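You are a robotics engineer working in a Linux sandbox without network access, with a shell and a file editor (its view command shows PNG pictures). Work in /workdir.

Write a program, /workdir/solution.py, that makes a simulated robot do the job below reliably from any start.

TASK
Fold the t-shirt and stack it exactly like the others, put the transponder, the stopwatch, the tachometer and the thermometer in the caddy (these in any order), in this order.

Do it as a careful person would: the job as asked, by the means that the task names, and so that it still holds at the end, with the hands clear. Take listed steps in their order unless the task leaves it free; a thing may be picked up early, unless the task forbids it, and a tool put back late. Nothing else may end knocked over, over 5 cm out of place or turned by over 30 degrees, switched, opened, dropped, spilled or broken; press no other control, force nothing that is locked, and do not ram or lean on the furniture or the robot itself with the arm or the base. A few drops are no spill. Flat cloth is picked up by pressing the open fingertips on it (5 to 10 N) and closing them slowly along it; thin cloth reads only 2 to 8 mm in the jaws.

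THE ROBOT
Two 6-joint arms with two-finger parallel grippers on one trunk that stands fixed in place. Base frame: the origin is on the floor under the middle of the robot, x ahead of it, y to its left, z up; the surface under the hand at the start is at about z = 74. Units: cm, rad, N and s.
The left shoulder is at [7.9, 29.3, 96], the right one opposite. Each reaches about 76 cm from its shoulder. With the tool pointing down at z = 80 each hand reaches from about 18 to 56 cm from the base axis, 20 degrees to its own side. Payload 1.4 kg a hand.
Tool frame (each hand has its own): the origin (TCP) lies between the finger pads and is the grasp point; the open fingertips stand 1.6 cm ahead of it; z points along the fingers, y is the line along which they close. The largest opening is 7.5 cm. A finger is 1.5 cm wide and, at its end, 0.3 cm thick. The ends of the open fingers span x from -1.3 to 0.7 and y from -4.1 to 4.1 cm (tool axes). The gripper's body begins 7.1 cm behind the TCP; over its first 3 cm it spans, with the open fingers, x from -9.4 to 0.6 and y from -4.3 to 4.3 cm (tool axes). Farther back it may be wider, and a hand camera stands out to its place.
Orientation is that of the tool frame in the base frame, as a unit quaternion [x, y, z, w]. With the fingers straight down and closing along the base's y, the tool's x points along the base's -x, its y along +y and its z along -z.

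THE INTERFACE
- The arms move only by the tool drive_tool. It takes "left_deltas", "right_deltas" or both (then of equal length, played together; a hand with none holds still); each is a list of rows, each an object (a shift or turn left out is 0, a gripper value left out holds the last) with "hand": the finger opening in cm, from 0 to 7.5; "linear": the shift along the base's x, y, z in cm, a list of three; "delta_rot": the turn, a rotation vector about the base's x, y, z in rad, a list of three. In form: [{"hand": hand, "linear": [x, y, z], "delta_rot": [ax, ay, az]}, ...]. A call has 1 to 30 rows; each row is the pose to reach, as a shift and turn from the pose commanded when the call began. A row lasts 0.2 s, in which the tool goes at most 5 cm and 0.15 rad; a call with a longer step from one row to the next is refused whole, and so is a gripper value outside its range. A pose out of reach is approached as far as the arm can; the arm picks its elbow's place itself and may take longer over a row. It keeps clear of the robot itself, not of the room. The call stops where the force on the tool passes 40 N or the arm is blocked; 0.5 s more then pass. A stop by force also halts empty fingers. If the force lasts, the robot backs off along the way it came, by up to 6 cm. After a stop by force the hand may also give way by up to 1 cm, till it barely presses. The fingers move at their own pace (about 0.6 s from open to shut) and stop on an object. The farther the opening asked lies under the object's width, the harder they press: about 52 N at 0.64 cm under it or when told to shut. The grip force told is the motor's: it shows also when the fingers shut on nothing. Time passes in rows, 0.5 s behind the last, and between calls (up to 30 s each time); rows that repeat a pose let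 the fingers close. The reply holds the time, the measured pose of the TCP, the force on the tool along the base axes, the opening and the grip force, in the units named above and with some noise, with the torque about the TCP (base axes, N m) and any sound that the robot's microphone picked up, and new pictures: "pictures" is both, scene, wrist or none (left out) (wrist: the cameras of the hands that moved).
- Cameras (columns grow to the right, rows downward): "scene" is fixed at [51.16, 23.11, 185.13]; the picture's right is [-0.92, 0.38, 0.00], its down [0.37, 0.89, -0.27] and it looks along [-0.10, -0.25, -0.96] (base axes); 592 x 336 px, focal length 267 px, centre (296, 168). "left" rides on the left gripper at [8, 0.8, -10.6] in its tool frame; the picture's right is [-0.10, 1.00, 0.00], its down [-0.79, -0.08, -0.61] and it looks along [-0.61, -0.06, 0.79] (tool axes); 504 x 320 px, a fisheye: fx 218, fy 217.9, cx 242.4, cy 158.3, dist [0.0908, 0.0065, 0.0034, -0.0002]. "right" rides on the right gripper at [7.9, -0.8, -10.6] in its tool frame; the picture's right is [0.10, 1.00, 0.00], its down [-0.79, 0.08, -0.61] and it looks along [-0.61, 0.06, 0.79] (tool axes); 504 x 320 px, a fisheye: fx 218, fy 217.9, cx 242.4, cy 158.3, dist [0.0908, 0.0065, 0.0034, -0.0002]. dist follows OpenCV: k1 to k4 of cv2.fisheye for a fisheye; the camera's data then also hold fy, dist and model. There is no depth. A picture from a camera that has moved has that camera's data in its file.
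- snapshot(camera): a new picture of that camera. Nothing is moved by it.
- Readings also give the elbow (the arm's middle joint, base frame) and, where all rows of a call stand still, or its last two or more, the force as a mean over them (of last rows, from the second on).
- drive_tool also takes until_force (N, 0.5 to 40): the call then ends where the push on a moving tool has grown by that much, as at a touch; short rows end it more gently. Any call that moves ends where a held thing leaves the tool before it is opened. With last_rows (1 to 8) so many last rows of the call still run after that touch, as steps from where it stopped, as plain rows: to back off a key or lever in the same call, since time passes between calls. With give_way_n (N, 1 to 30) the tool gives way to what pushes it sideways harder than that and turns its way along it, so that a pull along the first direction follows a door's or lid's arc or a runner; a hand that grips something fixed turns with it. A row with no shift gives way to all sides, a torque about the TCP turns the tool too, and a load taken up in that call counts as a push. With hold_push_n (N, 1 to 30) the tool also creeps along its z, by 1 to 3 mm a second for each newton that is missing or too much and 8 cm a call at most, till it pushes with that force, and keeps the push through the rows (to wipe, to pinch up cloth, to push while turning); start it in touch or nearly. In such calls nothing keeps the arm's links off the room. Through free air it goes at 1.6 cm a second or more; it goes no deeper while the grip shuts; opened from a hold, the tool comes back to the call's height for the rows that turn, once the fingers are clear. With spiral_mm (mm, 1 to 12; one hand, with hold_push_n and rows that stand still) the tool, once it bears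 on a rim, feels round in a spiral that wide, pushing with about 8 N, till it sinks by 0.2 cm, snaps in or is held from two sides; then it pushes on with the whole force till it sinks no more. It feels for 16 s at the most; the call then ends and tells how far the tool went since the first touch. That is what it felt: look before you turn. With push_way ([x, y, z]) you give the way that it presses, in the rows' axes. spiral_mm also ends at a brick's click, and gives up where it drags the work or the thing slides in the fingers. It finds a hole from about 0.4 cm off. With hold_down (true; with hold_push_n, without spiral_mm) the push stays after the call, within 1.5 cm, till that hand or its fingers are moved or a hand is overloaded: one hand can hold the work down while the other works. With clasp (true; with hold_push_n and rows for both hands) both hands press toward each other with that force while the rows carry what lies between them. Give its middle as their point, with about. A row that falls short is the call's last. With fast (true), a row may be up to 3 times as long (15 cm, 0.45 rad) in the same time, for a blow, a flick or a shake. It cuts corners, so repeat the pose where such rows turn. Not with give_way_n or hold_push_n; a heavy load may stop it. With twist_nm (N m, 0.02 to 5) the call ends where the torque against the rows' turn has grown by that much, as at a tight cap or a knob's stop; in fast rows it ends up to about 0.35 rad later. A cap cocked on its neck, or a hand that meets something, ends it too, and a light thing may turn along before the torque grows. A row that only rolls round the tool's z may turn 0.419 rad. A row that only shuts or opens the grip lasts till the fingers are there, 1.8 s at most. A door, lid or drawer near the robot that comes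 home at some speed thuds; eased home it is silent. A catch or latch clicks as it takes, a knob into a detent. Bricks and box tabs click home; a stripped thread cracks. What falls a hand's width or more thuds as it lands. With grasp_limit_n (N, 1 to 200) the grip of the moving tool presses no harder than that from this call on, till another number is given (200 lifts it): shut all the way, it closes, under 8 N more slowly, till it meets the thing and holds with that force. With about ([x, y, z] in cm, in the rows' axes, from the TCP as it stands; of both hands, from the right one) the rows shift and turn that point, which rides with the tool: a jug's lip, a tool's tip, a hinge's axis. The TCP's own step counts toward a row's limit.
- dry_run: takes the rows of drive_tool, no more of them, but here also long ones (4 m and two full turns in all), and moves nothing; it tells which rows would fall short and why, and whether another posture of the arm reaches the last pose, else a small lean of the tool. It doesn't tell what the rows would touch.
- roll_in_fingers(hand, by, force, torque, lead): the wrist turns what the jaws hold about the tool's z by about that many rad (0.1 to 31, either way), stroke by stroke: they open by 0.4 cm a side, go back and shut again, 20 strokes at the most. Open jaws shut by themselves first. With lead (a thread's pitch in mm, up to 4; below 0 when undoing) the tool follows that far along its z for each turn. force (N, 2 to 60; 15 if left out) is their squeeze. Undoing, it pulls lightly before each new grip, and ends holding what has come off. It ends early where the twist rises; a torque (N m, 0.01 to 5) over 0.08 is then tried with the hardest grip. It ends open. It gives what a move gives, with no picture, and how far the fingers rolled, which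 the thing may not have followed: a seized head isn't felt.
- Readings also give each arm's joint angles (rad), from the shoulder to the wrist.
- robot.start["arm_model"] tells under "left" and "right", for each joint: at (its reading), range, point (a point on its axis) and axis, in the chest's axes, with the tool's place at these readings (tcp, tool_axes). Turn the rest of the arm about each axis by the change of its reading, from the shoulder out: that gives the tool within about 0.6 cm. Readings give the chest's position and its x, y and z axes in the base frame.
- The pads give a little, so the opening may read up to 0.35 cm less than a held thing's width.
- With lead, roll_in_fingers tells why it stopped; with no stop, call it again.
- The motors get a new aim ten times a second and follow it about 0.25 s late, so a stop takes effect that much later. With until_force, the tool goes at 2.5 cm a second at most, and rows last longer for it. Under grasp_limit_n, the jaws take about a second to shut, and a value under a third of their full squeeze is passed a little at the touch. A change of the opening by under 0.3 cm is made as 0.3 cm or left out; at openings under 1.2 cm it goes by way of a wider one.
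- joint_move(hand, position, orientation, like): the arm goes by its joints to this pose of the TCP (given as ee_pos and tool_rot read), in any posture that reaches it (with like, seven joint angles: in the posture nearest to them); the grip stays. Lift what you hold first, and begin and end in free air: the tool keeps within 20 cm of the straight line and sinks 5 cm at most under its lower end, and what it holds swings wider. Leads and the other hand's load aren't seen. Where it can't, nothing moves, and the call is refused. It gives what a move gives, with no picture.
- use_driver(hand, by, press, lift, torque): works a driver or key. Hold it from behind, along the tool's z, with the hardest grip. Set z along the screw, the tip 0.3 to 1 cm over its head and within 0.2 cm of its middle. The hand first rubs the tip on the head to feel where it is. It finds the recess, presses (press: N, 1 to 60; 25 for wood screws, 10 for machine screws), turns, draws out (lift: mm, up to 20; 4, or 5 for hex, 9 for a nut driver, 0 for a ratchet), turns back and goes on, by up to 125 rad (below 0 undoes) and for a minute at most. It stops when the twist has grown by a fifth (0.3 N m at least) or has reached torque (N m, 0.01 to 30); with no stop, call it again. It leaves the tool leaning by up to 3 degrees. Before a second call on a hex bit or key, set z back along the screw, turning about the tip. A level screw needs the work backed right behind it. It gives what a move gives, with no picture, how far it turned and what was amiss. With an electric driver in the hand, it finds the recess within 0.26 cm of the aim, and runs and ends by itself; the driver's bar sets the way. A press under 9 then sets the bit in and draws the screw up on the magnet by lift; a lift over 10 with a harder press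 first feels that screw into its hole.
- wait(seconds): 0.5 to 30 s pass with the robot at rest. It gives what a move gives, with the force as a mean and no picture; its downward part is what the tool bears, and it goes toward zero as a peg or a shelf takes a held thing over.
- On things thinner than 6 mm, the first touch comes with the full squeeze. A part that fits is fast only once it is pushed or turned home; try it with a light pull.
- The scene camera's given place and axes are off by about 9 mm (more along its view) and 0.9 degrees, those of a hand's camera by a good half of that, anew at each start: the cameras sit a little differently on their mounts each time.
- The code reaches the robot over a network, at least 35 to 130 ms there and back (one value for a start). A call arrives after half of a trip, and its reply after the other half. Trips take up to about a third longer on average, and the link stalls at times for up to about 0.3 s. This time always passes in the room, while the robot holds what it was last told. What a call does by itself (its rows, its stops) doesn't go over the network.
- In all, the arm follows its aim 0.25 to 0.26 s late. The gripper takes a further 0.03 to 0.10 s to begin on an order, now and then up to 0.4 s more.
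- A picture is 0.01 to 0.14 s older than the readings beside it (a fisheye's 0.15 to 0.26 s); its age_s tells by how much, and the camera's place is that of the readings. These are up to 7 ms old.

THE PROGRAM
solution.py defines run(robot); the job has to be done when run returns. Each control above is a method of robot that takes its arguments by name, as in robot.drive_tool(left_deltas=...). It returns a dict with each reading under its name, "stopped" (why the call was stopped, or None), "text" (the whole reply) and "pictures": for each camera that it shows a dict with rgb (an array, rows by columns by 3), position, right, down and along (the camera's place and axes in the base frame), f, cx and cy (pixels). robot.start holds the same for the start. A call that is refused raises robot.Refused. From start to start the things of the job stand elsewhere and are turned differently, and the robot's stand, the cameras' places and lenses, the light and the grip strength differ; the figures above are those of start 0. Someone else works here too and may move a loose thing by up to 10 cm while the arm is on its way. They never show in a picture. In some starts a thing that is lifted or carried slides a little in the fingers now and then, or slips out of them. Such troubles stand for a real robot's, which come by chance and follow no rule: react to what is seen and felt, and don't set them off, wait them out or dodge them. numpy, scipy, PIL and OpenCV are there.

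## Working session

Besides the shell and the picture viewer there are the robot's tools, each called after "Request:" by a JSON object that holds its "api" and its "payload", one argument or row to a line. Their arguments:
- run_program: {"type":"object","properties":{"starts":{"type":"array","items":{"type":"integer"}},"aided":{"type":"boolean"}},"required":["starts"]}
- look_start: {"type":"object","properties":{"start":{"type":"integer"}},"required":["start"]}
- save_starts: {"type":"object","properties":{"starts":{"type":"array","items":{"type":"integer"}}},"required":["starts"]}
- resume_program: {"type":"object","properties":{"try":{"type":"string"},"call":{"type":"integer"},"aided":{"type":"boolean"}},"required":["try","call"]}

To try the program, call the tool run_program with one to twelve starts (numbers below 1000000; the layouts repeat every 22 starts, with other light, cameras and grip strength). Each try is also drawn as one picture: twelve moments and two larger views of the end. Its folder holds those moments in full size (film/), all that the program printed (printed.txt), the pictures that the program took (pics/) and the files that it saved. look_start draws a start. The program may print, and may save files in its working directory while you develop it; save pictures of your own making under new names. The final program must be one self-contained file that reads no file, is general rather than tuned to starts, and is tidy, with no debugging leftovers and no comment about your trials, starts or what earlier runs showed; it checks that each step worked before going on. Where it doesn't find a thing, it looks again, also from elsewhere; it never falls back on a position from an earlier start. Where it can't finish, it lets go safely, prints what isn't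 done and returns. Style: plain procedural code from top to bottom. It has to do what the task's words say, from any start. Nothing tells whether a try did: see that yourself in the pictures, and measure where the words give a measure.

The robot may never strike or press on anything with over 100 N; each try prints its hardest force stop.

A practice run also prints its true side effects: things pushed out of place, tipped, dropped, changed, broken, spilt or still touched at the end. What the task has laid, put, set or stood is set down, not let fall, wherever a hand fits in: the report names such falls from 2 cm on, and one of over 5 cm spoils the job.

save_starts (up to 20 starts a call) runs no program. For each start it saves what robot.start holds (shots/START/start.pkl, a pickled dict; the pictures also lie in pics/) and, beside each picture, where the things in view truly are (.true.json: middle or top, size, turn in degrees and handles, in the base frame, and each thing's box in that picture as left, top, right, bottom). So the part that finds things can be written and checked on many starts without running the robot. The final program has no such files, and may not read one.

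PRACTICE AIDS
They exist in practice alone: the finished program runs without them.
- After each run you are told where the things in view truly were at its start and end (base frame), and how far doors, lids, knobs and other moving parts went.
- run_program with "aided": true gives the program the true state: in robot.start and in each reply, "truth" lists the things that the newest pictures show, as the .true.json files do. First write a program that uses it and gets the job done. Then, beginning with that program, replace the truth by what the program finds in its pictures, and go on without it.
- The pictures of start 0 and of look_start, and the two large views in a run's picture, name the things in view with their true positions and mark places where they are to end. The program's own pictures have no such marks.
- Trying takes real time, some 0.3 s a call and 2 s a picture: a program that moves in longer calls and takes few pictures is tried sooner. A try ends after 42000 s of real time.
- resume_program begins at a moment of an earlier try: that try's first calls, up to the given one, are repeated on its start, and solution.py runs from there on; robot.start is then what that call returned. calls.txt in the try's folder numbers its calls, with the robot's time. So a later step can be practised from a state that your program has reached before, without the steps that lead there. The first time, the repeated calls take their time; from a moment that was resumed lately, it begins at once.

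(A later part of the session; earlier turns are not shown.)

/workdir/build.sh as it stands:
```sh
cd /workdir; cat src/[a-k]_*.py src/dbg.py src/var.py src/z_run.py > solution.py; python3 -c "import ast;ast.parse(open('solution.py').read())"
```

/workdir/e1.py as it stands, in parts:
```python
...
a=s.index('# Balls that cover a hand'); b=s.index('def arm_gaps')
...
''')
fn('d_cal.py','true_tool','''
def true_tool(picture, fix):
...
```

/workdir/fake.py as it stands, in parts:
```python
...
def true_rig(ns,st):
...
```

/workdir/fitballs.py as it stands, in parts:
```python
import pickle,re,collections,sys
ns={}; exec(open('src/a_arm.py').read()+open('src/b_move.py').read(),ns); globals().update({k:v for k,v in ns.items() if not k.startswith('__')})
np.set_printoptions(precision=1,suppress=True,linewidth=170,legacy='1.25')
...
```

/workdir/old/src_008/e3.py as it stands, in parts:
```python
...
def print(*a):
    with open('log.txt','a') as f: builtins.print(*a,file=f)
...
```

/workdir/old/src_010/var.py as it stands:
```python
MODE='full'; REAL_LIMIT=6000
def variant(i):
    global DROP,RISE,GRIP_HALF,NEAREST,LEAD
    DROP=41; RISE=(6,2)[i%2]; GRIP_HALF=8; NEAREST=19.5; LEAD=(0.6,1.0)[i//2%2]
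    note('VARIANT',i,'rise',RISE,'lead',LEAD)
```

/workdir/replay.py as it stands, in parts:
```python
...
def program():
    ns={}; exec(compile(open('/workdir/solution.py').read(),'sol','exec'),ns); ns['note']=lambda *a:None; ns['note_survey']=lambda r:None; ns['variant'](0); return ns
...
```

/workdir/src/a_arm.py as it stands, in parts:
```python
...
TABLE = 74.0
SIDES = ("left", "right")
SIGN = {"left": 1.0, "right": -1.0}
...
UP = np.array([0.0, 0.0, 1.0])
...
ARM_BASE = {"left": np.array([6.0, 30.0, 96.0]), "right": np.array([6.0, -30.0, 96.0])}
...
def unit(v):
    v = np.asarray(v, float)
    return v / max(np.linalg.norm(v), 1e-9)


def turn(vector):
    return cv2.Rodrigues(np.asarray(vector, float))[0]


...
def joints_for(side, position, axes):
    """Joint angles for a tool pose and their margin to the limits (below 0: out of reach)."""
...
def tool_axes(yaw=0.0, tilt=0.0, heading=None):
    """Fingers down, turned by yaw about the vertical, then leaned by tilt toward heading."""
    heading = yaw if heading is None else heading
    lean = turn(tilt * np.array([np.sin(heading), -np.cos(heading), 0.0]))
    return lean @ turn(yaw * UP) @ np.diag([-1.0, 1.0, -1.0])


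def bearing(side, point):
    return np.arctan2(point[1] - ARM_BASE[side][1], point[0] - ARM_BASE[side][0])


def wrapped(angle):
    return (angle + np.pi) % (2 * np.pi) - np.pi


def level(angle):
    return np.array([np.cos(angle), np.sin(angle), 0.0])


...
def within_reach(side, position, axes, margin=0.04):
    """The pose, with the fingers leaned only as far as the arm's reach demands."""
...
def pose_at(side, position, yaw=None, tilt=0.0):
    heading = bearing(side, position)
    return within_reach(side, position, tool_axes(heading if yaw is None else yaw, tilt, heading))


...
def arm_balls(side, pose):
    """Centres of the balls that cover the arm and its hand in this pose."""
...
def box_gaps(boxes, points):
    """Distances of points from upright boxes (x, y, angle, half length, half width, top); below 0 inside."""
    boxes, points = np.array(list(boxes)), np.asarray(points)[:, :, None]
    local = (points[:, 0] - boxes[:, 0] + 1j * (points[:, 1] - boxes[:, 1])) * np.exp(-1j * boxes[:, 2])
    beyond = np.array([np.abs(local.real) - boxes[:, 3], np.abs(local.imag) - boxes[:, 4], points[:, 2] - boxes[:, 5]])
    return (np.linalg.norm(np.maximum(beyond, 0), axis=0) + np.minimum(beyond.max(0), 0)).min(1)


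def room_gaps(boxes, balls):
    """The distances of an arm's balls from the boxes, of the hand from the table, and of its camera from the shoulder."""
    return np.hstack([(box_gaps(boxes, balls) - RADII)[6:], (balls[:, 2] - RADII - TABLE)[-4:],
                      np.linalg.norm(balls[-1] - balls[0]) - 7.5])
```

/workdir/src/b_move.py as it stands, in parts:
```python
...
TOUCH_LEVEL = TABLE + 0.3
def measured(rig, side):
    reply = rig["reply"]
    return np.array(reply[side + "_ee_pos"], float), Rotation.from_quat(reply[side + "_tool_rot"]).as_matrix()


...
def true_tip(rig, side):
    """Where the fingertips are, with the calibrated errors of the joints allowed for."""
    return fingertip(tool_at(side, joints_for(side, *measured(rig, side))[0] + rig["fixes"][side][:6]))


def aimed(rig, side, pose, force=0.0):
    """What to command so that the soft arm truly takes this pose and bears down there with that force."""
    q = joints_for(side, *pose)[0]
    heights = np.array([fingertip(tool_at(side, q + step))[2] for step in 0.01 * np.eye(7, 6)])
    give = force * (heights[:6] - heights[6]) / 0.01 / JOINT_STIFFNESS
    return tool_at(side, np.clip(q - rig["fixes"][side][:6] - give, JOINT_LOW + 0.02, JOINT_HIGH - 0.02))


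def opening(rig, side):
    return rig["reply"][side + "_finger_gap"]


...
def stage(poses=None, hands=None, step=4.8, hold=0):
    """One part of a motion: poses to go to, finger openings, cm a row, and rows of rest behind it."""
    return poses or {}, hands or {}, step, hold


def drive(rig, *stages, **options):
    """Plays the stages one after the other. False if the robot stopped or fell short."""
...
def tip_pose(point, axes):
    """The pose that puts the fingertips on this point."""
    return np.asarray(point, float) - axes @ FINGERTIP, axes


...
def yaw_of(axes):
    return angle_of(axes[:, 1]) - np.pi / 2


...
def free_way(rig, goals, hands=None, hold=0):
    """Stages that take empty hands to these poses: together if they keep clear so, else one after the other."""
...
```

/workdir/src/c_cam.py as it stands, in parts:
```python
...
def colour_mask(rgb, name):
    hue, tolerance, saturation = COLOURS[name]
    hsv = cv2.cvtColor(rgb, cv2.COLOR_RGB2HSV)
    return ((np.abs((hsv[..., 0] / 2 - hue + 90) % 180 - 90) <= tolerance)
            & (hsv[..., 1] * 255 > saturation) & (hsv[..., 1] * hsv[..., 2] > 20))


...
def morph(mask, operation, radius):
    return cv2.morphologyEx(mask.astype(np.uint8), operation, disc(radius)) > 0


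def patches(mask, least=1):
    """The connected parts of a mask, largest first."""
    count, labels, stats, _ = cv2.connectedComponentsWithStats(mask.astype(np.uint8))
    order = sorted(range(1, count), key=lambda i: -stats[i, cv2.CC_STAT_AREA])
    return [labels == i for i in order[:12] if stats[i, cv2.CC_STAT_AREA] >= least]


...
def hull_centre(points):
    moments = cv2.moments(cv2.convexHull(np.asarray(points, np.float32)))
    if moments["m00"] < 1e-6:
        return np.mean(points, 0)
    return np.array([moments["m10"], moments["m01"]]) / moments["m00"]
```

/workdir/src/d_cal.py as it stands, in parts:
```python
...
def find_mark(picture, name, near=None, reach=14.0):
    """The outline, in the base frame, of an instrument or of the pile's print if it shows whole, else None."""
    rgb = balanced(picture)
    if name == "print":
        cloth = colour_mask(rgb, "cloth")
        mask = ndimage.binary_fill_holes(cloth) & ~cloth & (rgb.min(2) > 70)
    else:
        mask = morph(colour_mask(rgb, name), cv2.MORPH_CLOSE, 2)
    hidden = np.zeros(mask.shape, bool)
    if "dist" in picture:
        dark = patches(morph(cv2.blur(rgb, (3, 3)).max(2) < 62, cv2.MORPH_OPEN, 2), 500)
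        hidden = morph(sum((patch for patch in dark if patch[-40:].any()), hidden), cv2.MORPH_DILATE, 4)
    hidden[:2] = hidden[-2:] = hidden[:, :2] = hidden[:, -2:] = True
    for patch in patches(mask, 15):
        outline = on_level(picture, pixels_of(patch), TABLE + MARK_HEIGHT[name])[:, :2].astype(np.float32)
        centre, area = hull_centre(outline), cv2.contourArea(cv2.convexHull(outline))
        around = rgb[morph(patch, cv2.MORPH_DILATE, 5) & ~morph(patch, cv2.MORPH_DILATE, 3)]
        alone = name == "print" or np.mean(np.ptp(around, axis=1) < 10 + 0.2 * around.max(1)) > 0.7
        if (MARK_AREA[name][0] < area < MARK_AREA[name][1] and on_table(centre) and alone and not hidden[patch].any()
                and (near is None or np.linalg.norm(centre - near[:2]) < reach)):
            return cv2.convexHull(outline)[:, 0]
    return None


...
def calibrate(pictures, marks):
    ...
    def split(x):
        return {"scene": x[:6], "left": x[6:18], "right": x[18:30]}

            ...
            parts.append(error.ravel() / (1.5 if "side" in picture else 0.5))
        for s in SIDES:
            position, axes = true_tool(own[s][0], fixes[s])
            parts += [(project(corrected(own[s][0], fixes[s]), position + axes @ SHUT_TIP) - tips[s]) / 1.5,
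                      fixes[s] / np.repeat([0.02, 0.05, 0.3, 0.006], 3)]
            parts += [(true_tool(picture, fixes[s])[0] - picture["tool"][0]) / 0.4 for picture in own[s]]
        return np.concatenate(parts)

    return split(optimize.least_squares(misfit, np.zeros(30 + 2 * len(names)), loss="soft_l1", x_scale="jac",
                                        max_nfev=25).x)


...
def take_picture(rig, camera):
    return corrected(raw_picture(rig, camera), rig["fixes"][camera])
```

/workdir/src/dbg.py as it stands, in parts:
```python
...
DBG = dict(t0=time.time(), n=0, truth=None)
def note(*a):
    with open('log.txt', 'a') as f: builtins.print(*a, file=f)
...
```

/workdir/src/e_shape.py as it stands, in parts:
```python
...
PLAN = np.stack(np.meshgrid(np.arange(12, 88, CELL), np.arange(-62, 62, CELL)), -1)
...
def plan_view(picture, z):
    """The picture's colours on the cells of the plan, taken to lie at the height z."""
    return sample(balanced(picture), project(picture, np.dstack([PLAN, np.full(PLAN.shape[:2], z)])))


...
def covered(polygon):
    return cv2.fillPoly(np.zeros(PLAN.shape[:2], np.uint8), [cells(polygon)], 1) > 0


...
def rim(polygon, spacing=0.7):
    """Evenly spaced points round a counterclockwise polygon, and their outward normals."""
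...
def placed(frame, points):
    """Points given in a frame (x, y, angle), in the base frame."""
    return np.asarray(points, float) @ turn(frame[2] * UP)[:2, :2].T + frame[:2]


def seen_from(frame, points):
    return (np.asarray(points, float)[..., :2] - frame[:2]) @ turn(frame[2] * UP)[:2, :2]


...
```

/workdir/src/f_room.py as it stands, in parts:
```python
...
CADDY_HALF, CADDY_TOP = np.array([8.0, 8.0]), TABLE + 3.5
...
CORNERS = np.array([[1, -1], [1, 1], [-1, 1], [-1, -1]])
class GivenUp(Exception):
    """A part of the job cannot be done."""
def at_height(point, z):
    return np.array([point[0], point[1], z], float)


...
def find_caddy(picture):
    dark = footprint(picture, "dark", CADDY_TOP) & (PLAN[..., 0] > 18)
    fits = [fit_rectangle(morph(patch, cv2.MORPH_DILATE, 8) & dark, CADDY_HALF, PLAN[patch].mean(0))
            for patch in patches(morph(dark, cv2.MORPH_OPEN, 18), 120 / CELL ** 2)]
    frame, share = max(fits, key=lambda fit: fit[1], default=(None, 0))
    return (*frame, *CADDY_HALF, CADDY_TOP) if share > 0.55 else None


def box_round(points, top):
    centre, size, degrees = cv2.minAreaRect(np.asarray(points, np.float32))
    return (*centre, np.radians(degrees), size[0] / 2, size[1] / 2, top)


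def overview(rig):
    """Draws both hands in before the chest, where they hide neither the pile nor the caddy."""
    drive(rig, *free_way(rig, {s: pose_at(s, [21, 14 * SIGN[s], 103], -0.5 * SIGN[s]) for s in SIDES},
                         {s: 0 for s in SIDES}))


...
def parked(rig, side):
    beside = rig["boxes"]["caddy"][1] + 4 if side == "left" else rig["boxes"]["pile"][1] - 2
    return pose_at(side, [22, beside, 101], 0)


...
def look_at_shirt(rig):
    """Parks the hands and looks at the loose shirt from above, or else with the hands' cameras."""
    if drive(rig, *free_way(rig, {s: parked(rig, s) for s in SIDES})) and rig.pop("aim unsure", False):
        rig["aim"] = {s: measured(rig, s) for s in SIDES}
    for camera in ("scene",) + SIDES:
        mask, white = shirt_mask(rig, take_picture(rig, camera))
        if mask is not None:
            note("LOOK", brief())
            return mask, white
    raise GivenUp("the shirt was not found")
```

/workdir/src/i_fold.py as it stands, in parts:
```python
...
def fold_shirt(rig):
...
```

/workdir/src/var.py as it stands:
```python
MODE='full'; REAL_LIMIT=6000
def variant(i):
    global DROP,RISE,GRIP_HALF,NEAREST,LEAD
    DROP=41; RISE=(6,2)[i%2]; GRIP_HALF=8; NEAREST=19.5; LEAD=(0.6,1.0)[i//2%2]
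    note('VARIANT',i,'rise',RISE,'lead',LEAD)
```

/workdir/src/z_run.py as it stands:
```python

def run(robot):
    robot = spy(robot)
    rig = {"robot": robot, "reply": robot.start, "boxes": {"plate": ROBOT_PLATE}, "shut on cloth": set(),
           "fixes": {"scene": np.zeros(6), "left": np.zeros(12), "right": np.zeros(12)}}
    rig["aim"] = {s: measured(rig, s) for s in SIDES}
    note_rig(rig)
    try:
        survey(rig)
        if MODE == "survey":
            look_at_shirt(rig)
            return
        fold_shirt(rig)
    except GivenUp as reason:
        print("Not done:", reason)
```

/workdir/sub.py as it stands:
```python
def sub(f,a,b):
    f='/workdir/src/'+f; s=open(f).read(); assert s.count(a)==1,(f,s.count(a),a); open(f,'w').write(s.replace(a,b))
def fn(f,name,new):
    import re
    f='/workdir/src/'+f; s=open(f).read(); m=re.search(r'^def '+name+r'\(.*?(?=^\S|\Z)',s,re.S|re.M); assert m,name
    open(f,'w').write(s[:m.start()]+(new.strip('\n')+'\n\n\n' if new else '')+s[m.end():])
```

View /workdir/v/s.png

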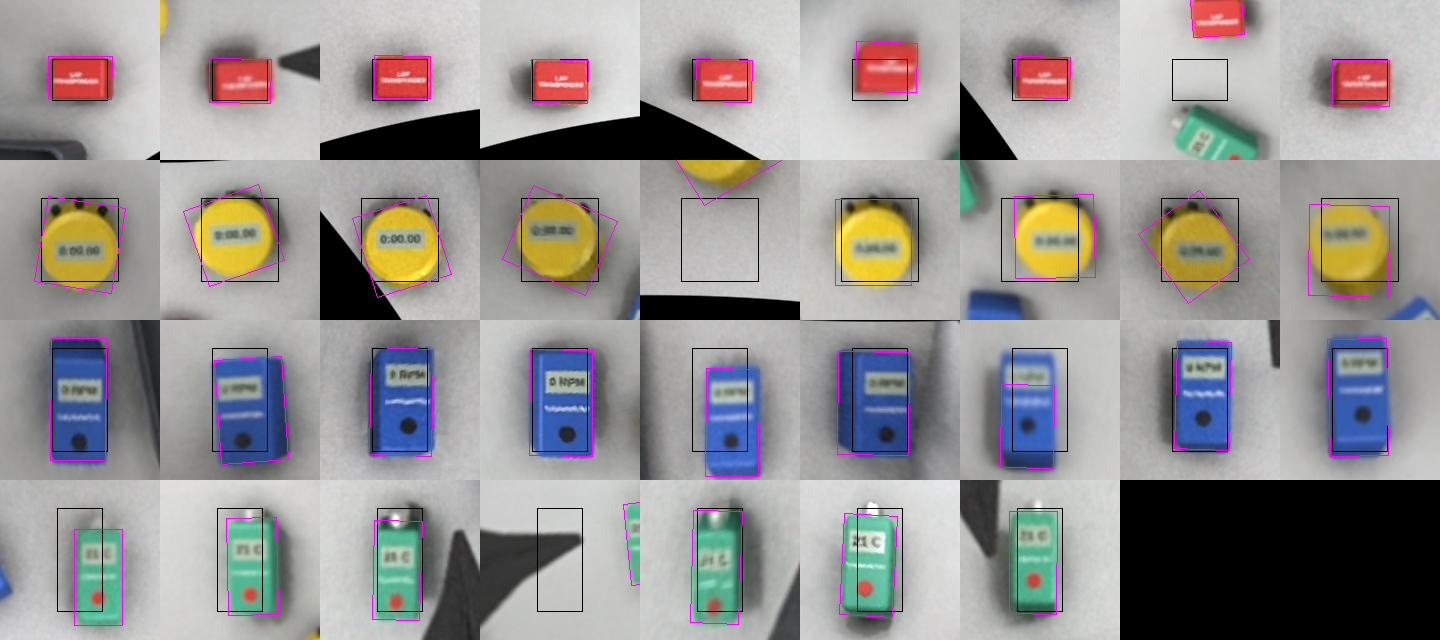

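```bash
cd /workdir && cat > src/k_items.py <<'E'

# ---------------------------------------------------------------- the instruments

HALF_SIZE = {"tachometer": (3.2, 1.7), "transponder": (1.7, 1.3), "thermometer": (3.3, 1.4), "stopwatch": (2.6, 2.4)}
SLOTS = {"tachometer": (-3.7, 2.6), "transponder": (-3.7, -4.1), "thermometer": (3.2, 3.1), "stopwatch": (2.8, -3.9)}
CARRY_HEIGHT = 4.8


def note_instruments(rig, picture):
    """Updates the boxes of the instruments that the picture shows whole, and gives their names."""
    outlines = {name: find_mark(picture, name) for name in SLOTS}
    outlines = {name: outline for name, outline in outlines.items() if outline is not None}
    for name, outline in outlines.items():
        _, _, angle, length, width, top = box_round(outline, TABLE + 2)
        if name == "stopwatch":
            display = morph(covered(outline), cv2.MORPH_ERODE, 3) & ~colour_mask(plan_view(picture, TABLE + 1), name)
            for patch in patches(display, 20)[:1]:
                angle, width, length = box_round(PLAN[patch], top)[2:5]
        rig["boxes"][name] = (*hull_centre(outline), angle + np.pi / 2 * (width > length), *HALF_SIZE[name], top)
    return set(outlines)


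def look_at_instruments(rig):
    """Finds the instruments and the caddy from above, or else with the left hand's camera. Gives the names seen."""
    overview(rig)
    picture = take_picture(rig, "scene")
    rig["boxes"]["caddy"] = caddy = find_caddy(picture) or rig["boxes"]["caddy"]
    seen = note_instruments(rig, picture)
    for x, y, z in ((caddy[0] - 4, -3, 22), (38, -6, 24), (50, -9, 20), (46, 3, 18), (40, -30, 26)):
        if len(seen) < len(SLOTS):
            drive(rig, *free_way(rig, {"left": pose_at("left", [x, caddy[1] + y, TABLE + z])}, {"left": 7.5}, 2))
            seen |= note_instruments(rig, take_picture(rig, "left"))
    note_items(rig, seen)
    return seen


def boxes_beside(rig, name):
    """All that an instrument and the fingers on it have to keep clear of, with the caddy as its four walls."""
    caddy = np.array(rig["boxes"]["caddy"])
    walls = [(*placed(caddy, 7.8 * level(angle)[:2]), caddy[2] + angle, 0.2, 8, CADDY_TOP)
             for angle in np.pi / 2 * np.arange(4)]
    return [box for other, box in rig["boxes"].items() if other not in (name, "caddy")] + walls


def plan_grip(rig, name):
    """The tool's axes for gripping an instrument across its sides and its width there, or None if out of reach."""
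    box, others, options = rig["boxes"][name], boxes_beside(rig, name), []
    point = at_height(box, TOUCH_LEVEL)
    for quarter, skew, lean in itertools.product(range(4), 0.18 * np.arange(-3, 4), 0.12 * np.arange(-4, 7)):
        yaw, width = box[2] + quarter * np.pi / 2 + skew, 2 * box[4 - quarter % 2]
        pose = tip_pose(point, tool_axes(yaw, lean))
        q, margin = joints_for("left", *pose)
        if margin > 0.1:
            fingers = point + np.outer([-1, 1], pose[1][:, 1]) * (width / 2 + 1.3)
            options.append((5 * skew ** 2 + 2 * lean ** 2 + 0.03 * q[5] ** 2 + 0.1 * width + 2 * max(width - 4.8, 0)
                            + 2 * (np.maximum(1.5 - box_gaps(others, fingers), 0) ** 2).sum()
                            + (np.maximum(0.3 - room_gaps(others, arm_balls("left", pose)), 0) ** 2).sum(),
                            pose[1], width))
    return min(options, key=lambda option: option[0])[1:] if options else None


def left_at(rig, point, axes, height=0.0, force=0.0):
    return {"left": aimed(rig, "left", within_reach("left", *tip_pose(point + height * UP, axes)), force)}


def touch_down(rig, point, axes):
    """Lowers the left fingertips lightly onto the point from just above it. False if they meet something else."""
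    point = point + np.clip(point - true_tip(rig, "left"), -1, 1) * [0.6, 0.6, 0]
    return (drive(rig, stage(left_at(rig, point, axes, 0.2), step=0.9), stage(left_at(rig, point, axes, 0, 2), hold=1))
            and true_tip(rig, "left")[2] < point[2] + 1.1)


def open_and_rise(rig, axes, gap):
    point = true_tip(rig, "left")
    drive(rig, stage(hands={"left": min(gap, 7.5)}, hold=1), stage(left_at(rig, point, axes, 4), step=1.5),
          stage(left_at(rig, point + max(30 - point[0], 0) * level(0), axes, 14)), grasp_limit_n=200)


def take_instrument(rig, name):
    """The left hand looks closely at an instrument, grips it and lifts it. Gives the tool's axes, or None."""
    for _ in range(3):
        point, plan = at_height(rig["boxes"][name], TOUCH_LEVEL), plan_grip(rig, name)
        if plan is None:
            return None
        drive(rig, *free_way(rig, left_at(rig, point, plan[0], 9), {"left": 7.5}, 2))
        if name not in note_instruments(rig, take_picture(rig, "left")):
            return None
        if np.linalg.norm(point[:2] - rig["boxes"][name][:2]) < 2.5:
            break
    point, (axes, width) = at_height(rig["boxes"][name], TOUCH_LEVEL), plan_grip(rig, name) or plan
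    gap = min(width + 2.4, 7.5)
    note_items(rig, [name], "GRIP", axes[:, 2].round(2).tolist(), round(wrapped(yaw_of(axes) - rig["boxes"][name][2]), 2))
    if (drive(rig, stage(left_at(rig, point, axes, 4), {"left": gap}, step=2.5, hold=1))
            and touch_down(rig, point, axes) and drive(rig, stage(hands={"left": 0}, hold=1), grasp_limit_n=30)
            and 1.2 < opening(rig, "left") < width + 0.9
            and drive(rig, stage(left_at(rig, point, axes, CARRY_HEIGHT), step=1.7))):
        return axes
    open_and_rise(rig, axes, gap)
    return None


def set_down(rig, axes, point, yaw):
    """Carries the instrument low to this point, sets it down and lets go; beside the point if something is there."""
    axes = turn((yaw - yaw_of(axes)) * UP) @ axes
    inward = unit(at_height(rig["boxes"]["caddy"], point[2]) - point)
    for shift in (0, 1, -0.8):
        if opening(rig, "left") < 1 or (
                drive(rig, stage(left_at(rig, at_height(point + shift * inward, TOUCH_LEVEL), axes, CARRY_HEIGHT),
                                 step=2.5, hold=1)) and touch_down(rig, point + shift * inward, axes)):
            break
    note("SET", point, true_tip(rig, "left"))
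    open_and_rise(rig, axes, opening(rig, "left") + 1.4)


def free_spot(rig, name):
    """The place for an instrument, within easy reach and out of the shirt's way, with most room round it."""
    others, room = boxes_beside(rig, name), rim(CORNERS * (np.array(HALF_SIZE[name]) + [0.5, 2]))[0]
    frames = [np.array([x, y, bearing("left", (x, y))]) for x in np.arange(rig["boxes"]["caddy"][0] + 12, 63)
              for y in rig["middle"] + np.arange(31, 56)]
    gaps = [min(box_gaps(others, np.insert(placed(frame, room), 2, TABLE, axis=1)).min(),
                box_gaps([rig["boxes"]["beyond the things"]], [at_height(frame, TABLE)])[0] - 5.5) for frame in frames]
    return max(zip(frames, gaps), key=lambda spot: min(spot[1], 2.5)
               - 0.15 * max(np.linalg.norm(spot[0][:2] - ARM_BASE["left"][:2]) - 50, 0)
               - 0.02 * np.linalg.norm(spot[0][:2] - rig["boxes"][name][:2]))


def make_room(rig):
    """Moves aside the instruments that lie where the shirt will be spread."""
    for _ in range(5):
        seen = look_at_instruments(rig)
        edges = {name: placed(np.array(rig["boxes"][name]), CORNERS * HALF_SIZE[name])[:, 1].min() for name in seen}
        names = [name for name in seen if edges[name] < rig["middle"] + 26.5 and free_spot(rig, name)[1] > 0.5]
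        if not names:
            return
        name = min(names, key=edges.get)
        axes = take_instrument(rig, name)
        if axes is not None:
            spot = free_spot(rig, name)[0]
            set_down(rig, axes, at_height(spot, TOUCH_LEVEL), spot[2])


def in_caddy(rig, name):
    corners = placed(np.array(rig["boxes"][name]), 0.7 * CORNERS * HALF_SIZE[name])
    return np.abs(seen_from(np.array(rig["boxes"]["caddy"]), corners)).max() < CADDY_HALF[0]


def fill_caddy(rig):
    """Puts the instruments in the caddy; one that is gripped at a slant is first set down nearer and gripped anew."""
    tries = dict.fromkeys(SLOTS, 0)
    while True:
        seen = look_at_instruments(rig)
        outside = [name for name in SLOTS if name not in seen or not in_caddy(rig, name)]
        names = [name for name in outside if name in seen and tries[name] < 6]
        if not names:
            break
        name = min(names, key=lambda name: 100 * tries[name] + rig["boxes"][name][0])
        tries[name] += 1
        axes, caddy = take_instrument(rig, name), np.array(rig["boxes"]["caddy"])
        if axes is not None and axes[2, 2] > -np.cos(0.4):
            spot = free_spot(rig, name)[0]
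            set_down(rig, axes, at_height(spot, TOUCH_LEVEL), spot[2])
        elif axes is not None:
            set_down(rig, axes, at_height(placed(caddy, SLOTS[name]), TOUCH_LEVEL + 0.4), caddy[2] + np.pi / 2)
    if outside:
        raise GivenUp("not in the caddy: " + ", ".join(outside))
E
cat > e2.py <<'E'
from sub import *
import re
s=open('src/k_items.py').read().replace('note_instruments','locate_instruments'); open('src/k_items.py','w').write(s)
sub('d_cal.py','morph(colour_mask(rgb, name), cv2.MORPH_CLOSE, 2)','morph(colour_mask(rgb, name), cv2.MORPH_CLOSE, max(150 / (picture["position"][2] - TABLE), 2))')
sub('d_cal.py','''    return split(optimize.least_squares(misfit, np.zeros(30 + 2 * len(names)), loss="soft_l1", x_scale="jac",
                                        max_nfev=25).x)''','''    x = np.zeros(30 + 2 * len(names))
    for loss, scale in (("soft_l1", 1), ("cauchy", 2)):
        x = optimize.least_squares(misfit, x, loss=loss, f_scale=scale, x_scale="jac", max_nfev=20).x
    return split(x)''')
sub('f_room.py','''    drive(rig, *free_way(rig, {s: pose_at(s, [21, 14 * SIGN[s], 103], -0.5 * SIGN[s]) for s in SIDES},
                         {s: 0 for s in SIDES}))''','''    withdraw(rig, {s: pose_at(s, [21, 14 * SIGN[s], 103], -0.5 * SIGN[s]) for s in SIDES}, {s: 0 for s in SIDES})''')
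sub('f_room.py','''    if drive(rig, *free_way(rig, {s: parked(rig, s) for s in SIDES})) and rig.pop("aim unsure", False):
        rig["aim"] = {s: measured(rig, s) for s in SIDES}
''','''    withdraw(rig, {s: parked(rig, s) for s in SIDES})
''')
open('src/b_move.py','a').write('''

def withdraw(rig, goals, hands=None):
    """Takes the empty hands to poses in free air; after a stop, their readings there tell what is commanded."""
    if drive(rig, *free_way(rig, goals, hands)) and rig.pop("aim unsure", False):
        rig["aim"] = {s: measured(rig, s) for s in SIDES}
''')
sub('z_run.py','''        if MODE == "survey":
            look_at_shirt(rig)
            return
        fold_shirt(rig)
''','''        make_room(rig)
        if MODE != "items":
            fold_shirt(rig)
        fill_caddy(rig)
''')
open('src/dbg.py','a').write('''def note_items(rig,names,*a):
    T={x['name']:x for x in DBG['last'].get('truth') or []}
    note('ITEMS',*a,*[f"{n[:3]}{np.array(rig['boxes'][n][:2])}"+(f"e{np.array(rig['boxes'][n][:2])-T[n]['centre'][:2]}a{(np.degrees(rig['boxes'][n][2])-T[n]['yaw']+90*(n=='transponder'))%180-90:.0f}t{T[n]['tilt']}" if n in T else '') for n in sorted(names)+['caddy']*(not a)])
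''')
E
python3 e2.py && sed -i "s/MODE='full'/MODE='items'/" src/var.py && sh build.sh && cat > t8.py <<'E'
import sys,time; sys.path.insert(0,'/workdir')
from fake import *
from replay import program
ns=program(); globals().update({k:v for k,v in ns.items() if not k.startswith('__')})
ns['take_picture']=lambda r,c:None; ns['find_caddy']=lambda p:None; ns['locate_instruments']=lambda r,p:set(SLOTS)
def ni(rig,n,*a):
    if a: S['n']=n[0]; print(' ',n[0][:3],f"l{np.degrees(np.arccos(-a[1][2])):.0f}s{(np.degrees(a[2])+90)%180-90:.0f}",end='')
ns['note_items']=ni; ns['opening']=lambda r,s:2.7; S={}
def sd(rig,ax,p,yaw):
    set_down(rig,ax,p,yaw); rig['boxes'][S['n']]=(*p[:2],yaw,*rig['boxes'][S['n']][3:])
    if p[2]<74.5: print('->',p[:2].round(),end='')
ns['set_down']=sd
for st in range(22):
    f,rig=true_rig(ns,st); f.rig=dict(boxes={k:rig['boxes'][k] for k in('plate','beyond the things')})
    for n in SLOTS: b=rig['boxes'][n]; rig['boxes'][n]=(*b[:2],b[2]+np.pi/2*(n=='transponder'),*HALF_SIZE[n],76)
    print(st,end=''); t=time.time(); make_room(rig); print(' |',end=''); fill_caddy(rig); print(' sim',f.r['t'],round(time.time()-t))
E
timeout 550 python3 t8.py
```

```text
0  the l20s-10-> [60. 34.]  tra l0s-90-> [46. 34.] |  tac l0s-10  tra l0s0  sto l0s0  the l14s0 sim 116.4 2
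1  the l20s0-> [43. 39.] |  the l0s0  sto l0s-0  tra l0s0  tac l0s0 sim 98.6 2
2  the l20s0-> [61. 32.] |  tra l0s0  sto l0s0  tac l0s0  the l20s0 sim 98.0 2
3  the l0s-0-> [44. 51.]  tra l0s0-> [44. 37.] |  tra l0s0  the l8s0  tac l0s0  sto l14s0 sim 117.6 2
4  tra l27s-10-> [57. 27.] |  tac l0s0  the l0s0  sto l8s0  tra l8s0 sim 97.2 1
5  the l14s0-> [50. 42.]  tra l0s-0-> [56. 50.] |  tac l27s10-> [47. 51.]  the l0s0  tra l14s0  sto l20s-0  tac l0s0 sim 133.0 2
6  the l0s0-> [43. 37.]  tra l0s-0-> [50. 43.] |  the l0s0  tra l0s0  sto l0s0  tac l20s0 sim 114.6 2
7  the l0s-0-> [59. 39.]  tra l0s0-> [42. 44.] |  tra l0s0  tac l0s0  sto l0s0  the l14s0 sim 114.4 2
8  the l20s-10-> [55. 30.]  tra l0s0-> [56. 38.] |  tac l0s0  sto l14s0  the l8s0  tra l8s0 sim 118.8 2
9  the l20s0-> [55. 40.] |  sto l0s10  tac l20s0   ROOM -4.9 beyond the things left fill_caddy/set_down
   ROOM -4.9 beyond the things left fill_caddy/set_down/touch_down
   ROOM -5.3 beyond the things left fill_caddy/set_down/open_and_rise
   ROOM -4.8 beyond the things left fill_caddy/look_at_instruments/overview/withdraw
  tra l0s-0  the l8s0 sim 100.0 2
10  the l0s0-> [52. 45.]  tra l0s0-> [51. 54.] |  sto l0s0  tra l8s0  the l8s0  tac l41s21-> [53. 46.]  tac l8s0 sim 135.0 3
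11  tra l0s0-> [51. 28.]  the l14s0-> [55. 36.] |  tac l14s0   ROOM -1.6 beyond the things left fill_caddy/set_down
   ROOM -1.6 beyond the things left fill_caddy/set_down/touch_down
   ROOM -1.9 beyond the things left fill_caddy/set_down/open_and_rise
   ROOM -1.3 beyond the things left fill_caddy/look_at_instruments/overview/withdraw
  tra l0s0  the l8s0  sto l34s0-> [55. 28.]  sto l8s0 sim 134.0 2
12  the l0s0-> [54. 34.]  tra l0s-0-> [53. 42.] |  sto l0s0  tra l8s0  the l0s0  tac l41s-31-> [55. 34.]  tac l8s0 sim 133.2 2
13  the l0s0-> [50. 28.]  tra l0s0-> [41. 28.] |  tra l0s0  the l0s0  sto l0s0  tac l27s0-> [55. 28.]  tac l8s0 sim 131.4 3
14  tra l8s0-> [44. 27.]  the l14s21-> [59. 27.] |  tra l0s0  sto l0s-0  tac l0s0  the l14s0 sim 118.4 2
15  the l0s0-> [55. 32.] |  tra l0s0  sto l8s-0  the l8s0  tac l14s0 sim 98.2 2
16  the l0s0-> [52. 42.] |  tac l8s-0  tra l0s0  the l0s0  sto l20s-10 sim 99.8 2
17  the l8s0-> [46. 30.]  tra l0s0-> [45. 39.] |  tra l0s0  the l0s0  sto l0s0  tac l8s0 sim 115.0 2
18  the l20s0-> [53. 39.]  tra l0s0-> [44. 39.] |  tra l0s0  sto l8s0  the l0s0  tac l27s0-> [55. 39.]  tac l8s0 sim 138.4 2
19 |  sto l0s0  tra l0s0  tac l14s0  the l14s0 sim 81.6 1
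20  the l0s0-> [54. 27.] |  tac l0s0  tra l0s0  the l0s0  sto l34s-90-> [55. 38.]  sto l8s0 sim 115.2 2
21  the l34s0-> [59. 28.] |  tra l0s0  tac l0s0  sto l20s0  the l14s0 sim 101.2 1
```

```bash
cd /workdir && python3 - <<'E'
from sub import *
sub('k_items.py','''5 * skew ** 2 + 2 * lean ** 2 + 0.03 * q[5] ** 2 + 0.1 * width + 2 * max(width - 4.8, 0)
''','''5 * skew ** 2 + 2 * (lean - 0.05) ** 2 - 2 * min(lean, 0) + 0.03 * q[5] ** 2
                            + 0.1 * width + 2 * max(width - 4.8, 0)
''')
sub('k_items.py','if axes is not None and axes[2, 2] > -np.cos(0.4):','if axes is not None and not -0.38 < axes[2, 0] < 0.05:')
E
sh build.sh && timeout 550 python3 t8.py | grep -E "ROOM|REACH|GAP|^(9|11|5|12) "
```

```text
5  the l14s0-> [50. 42.]  tra l0s-0-> [56. 50.] |  tac l27s10-> [47. 51.]  the l0s0  tra l14s0  sto l20s-0  tac l0s0 sim 133.0 3
9  the l20s0-> [55. 40.] |  sto l0s10  tac l27s0-> [44. 50.]  tra l0s-0  the l8s0  tac l8s0 sim 118.8 2
11  tra l0s0-> [51. 28.]  the l14s0-> [55. 36.] |  tac l20s0  tra l0s0  the l8s0  sto l34s0-> [55. 28.]  sto l8s0 sim 134.2 2
12  the l0s0-> [54. 34.]  tra l0s-0-> [53. 42.] |  sto l0s0  tra l8s0  the l0s0  tac l41s-31-> [55. 34.]  tac l8s0 sim 133.2 2
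```

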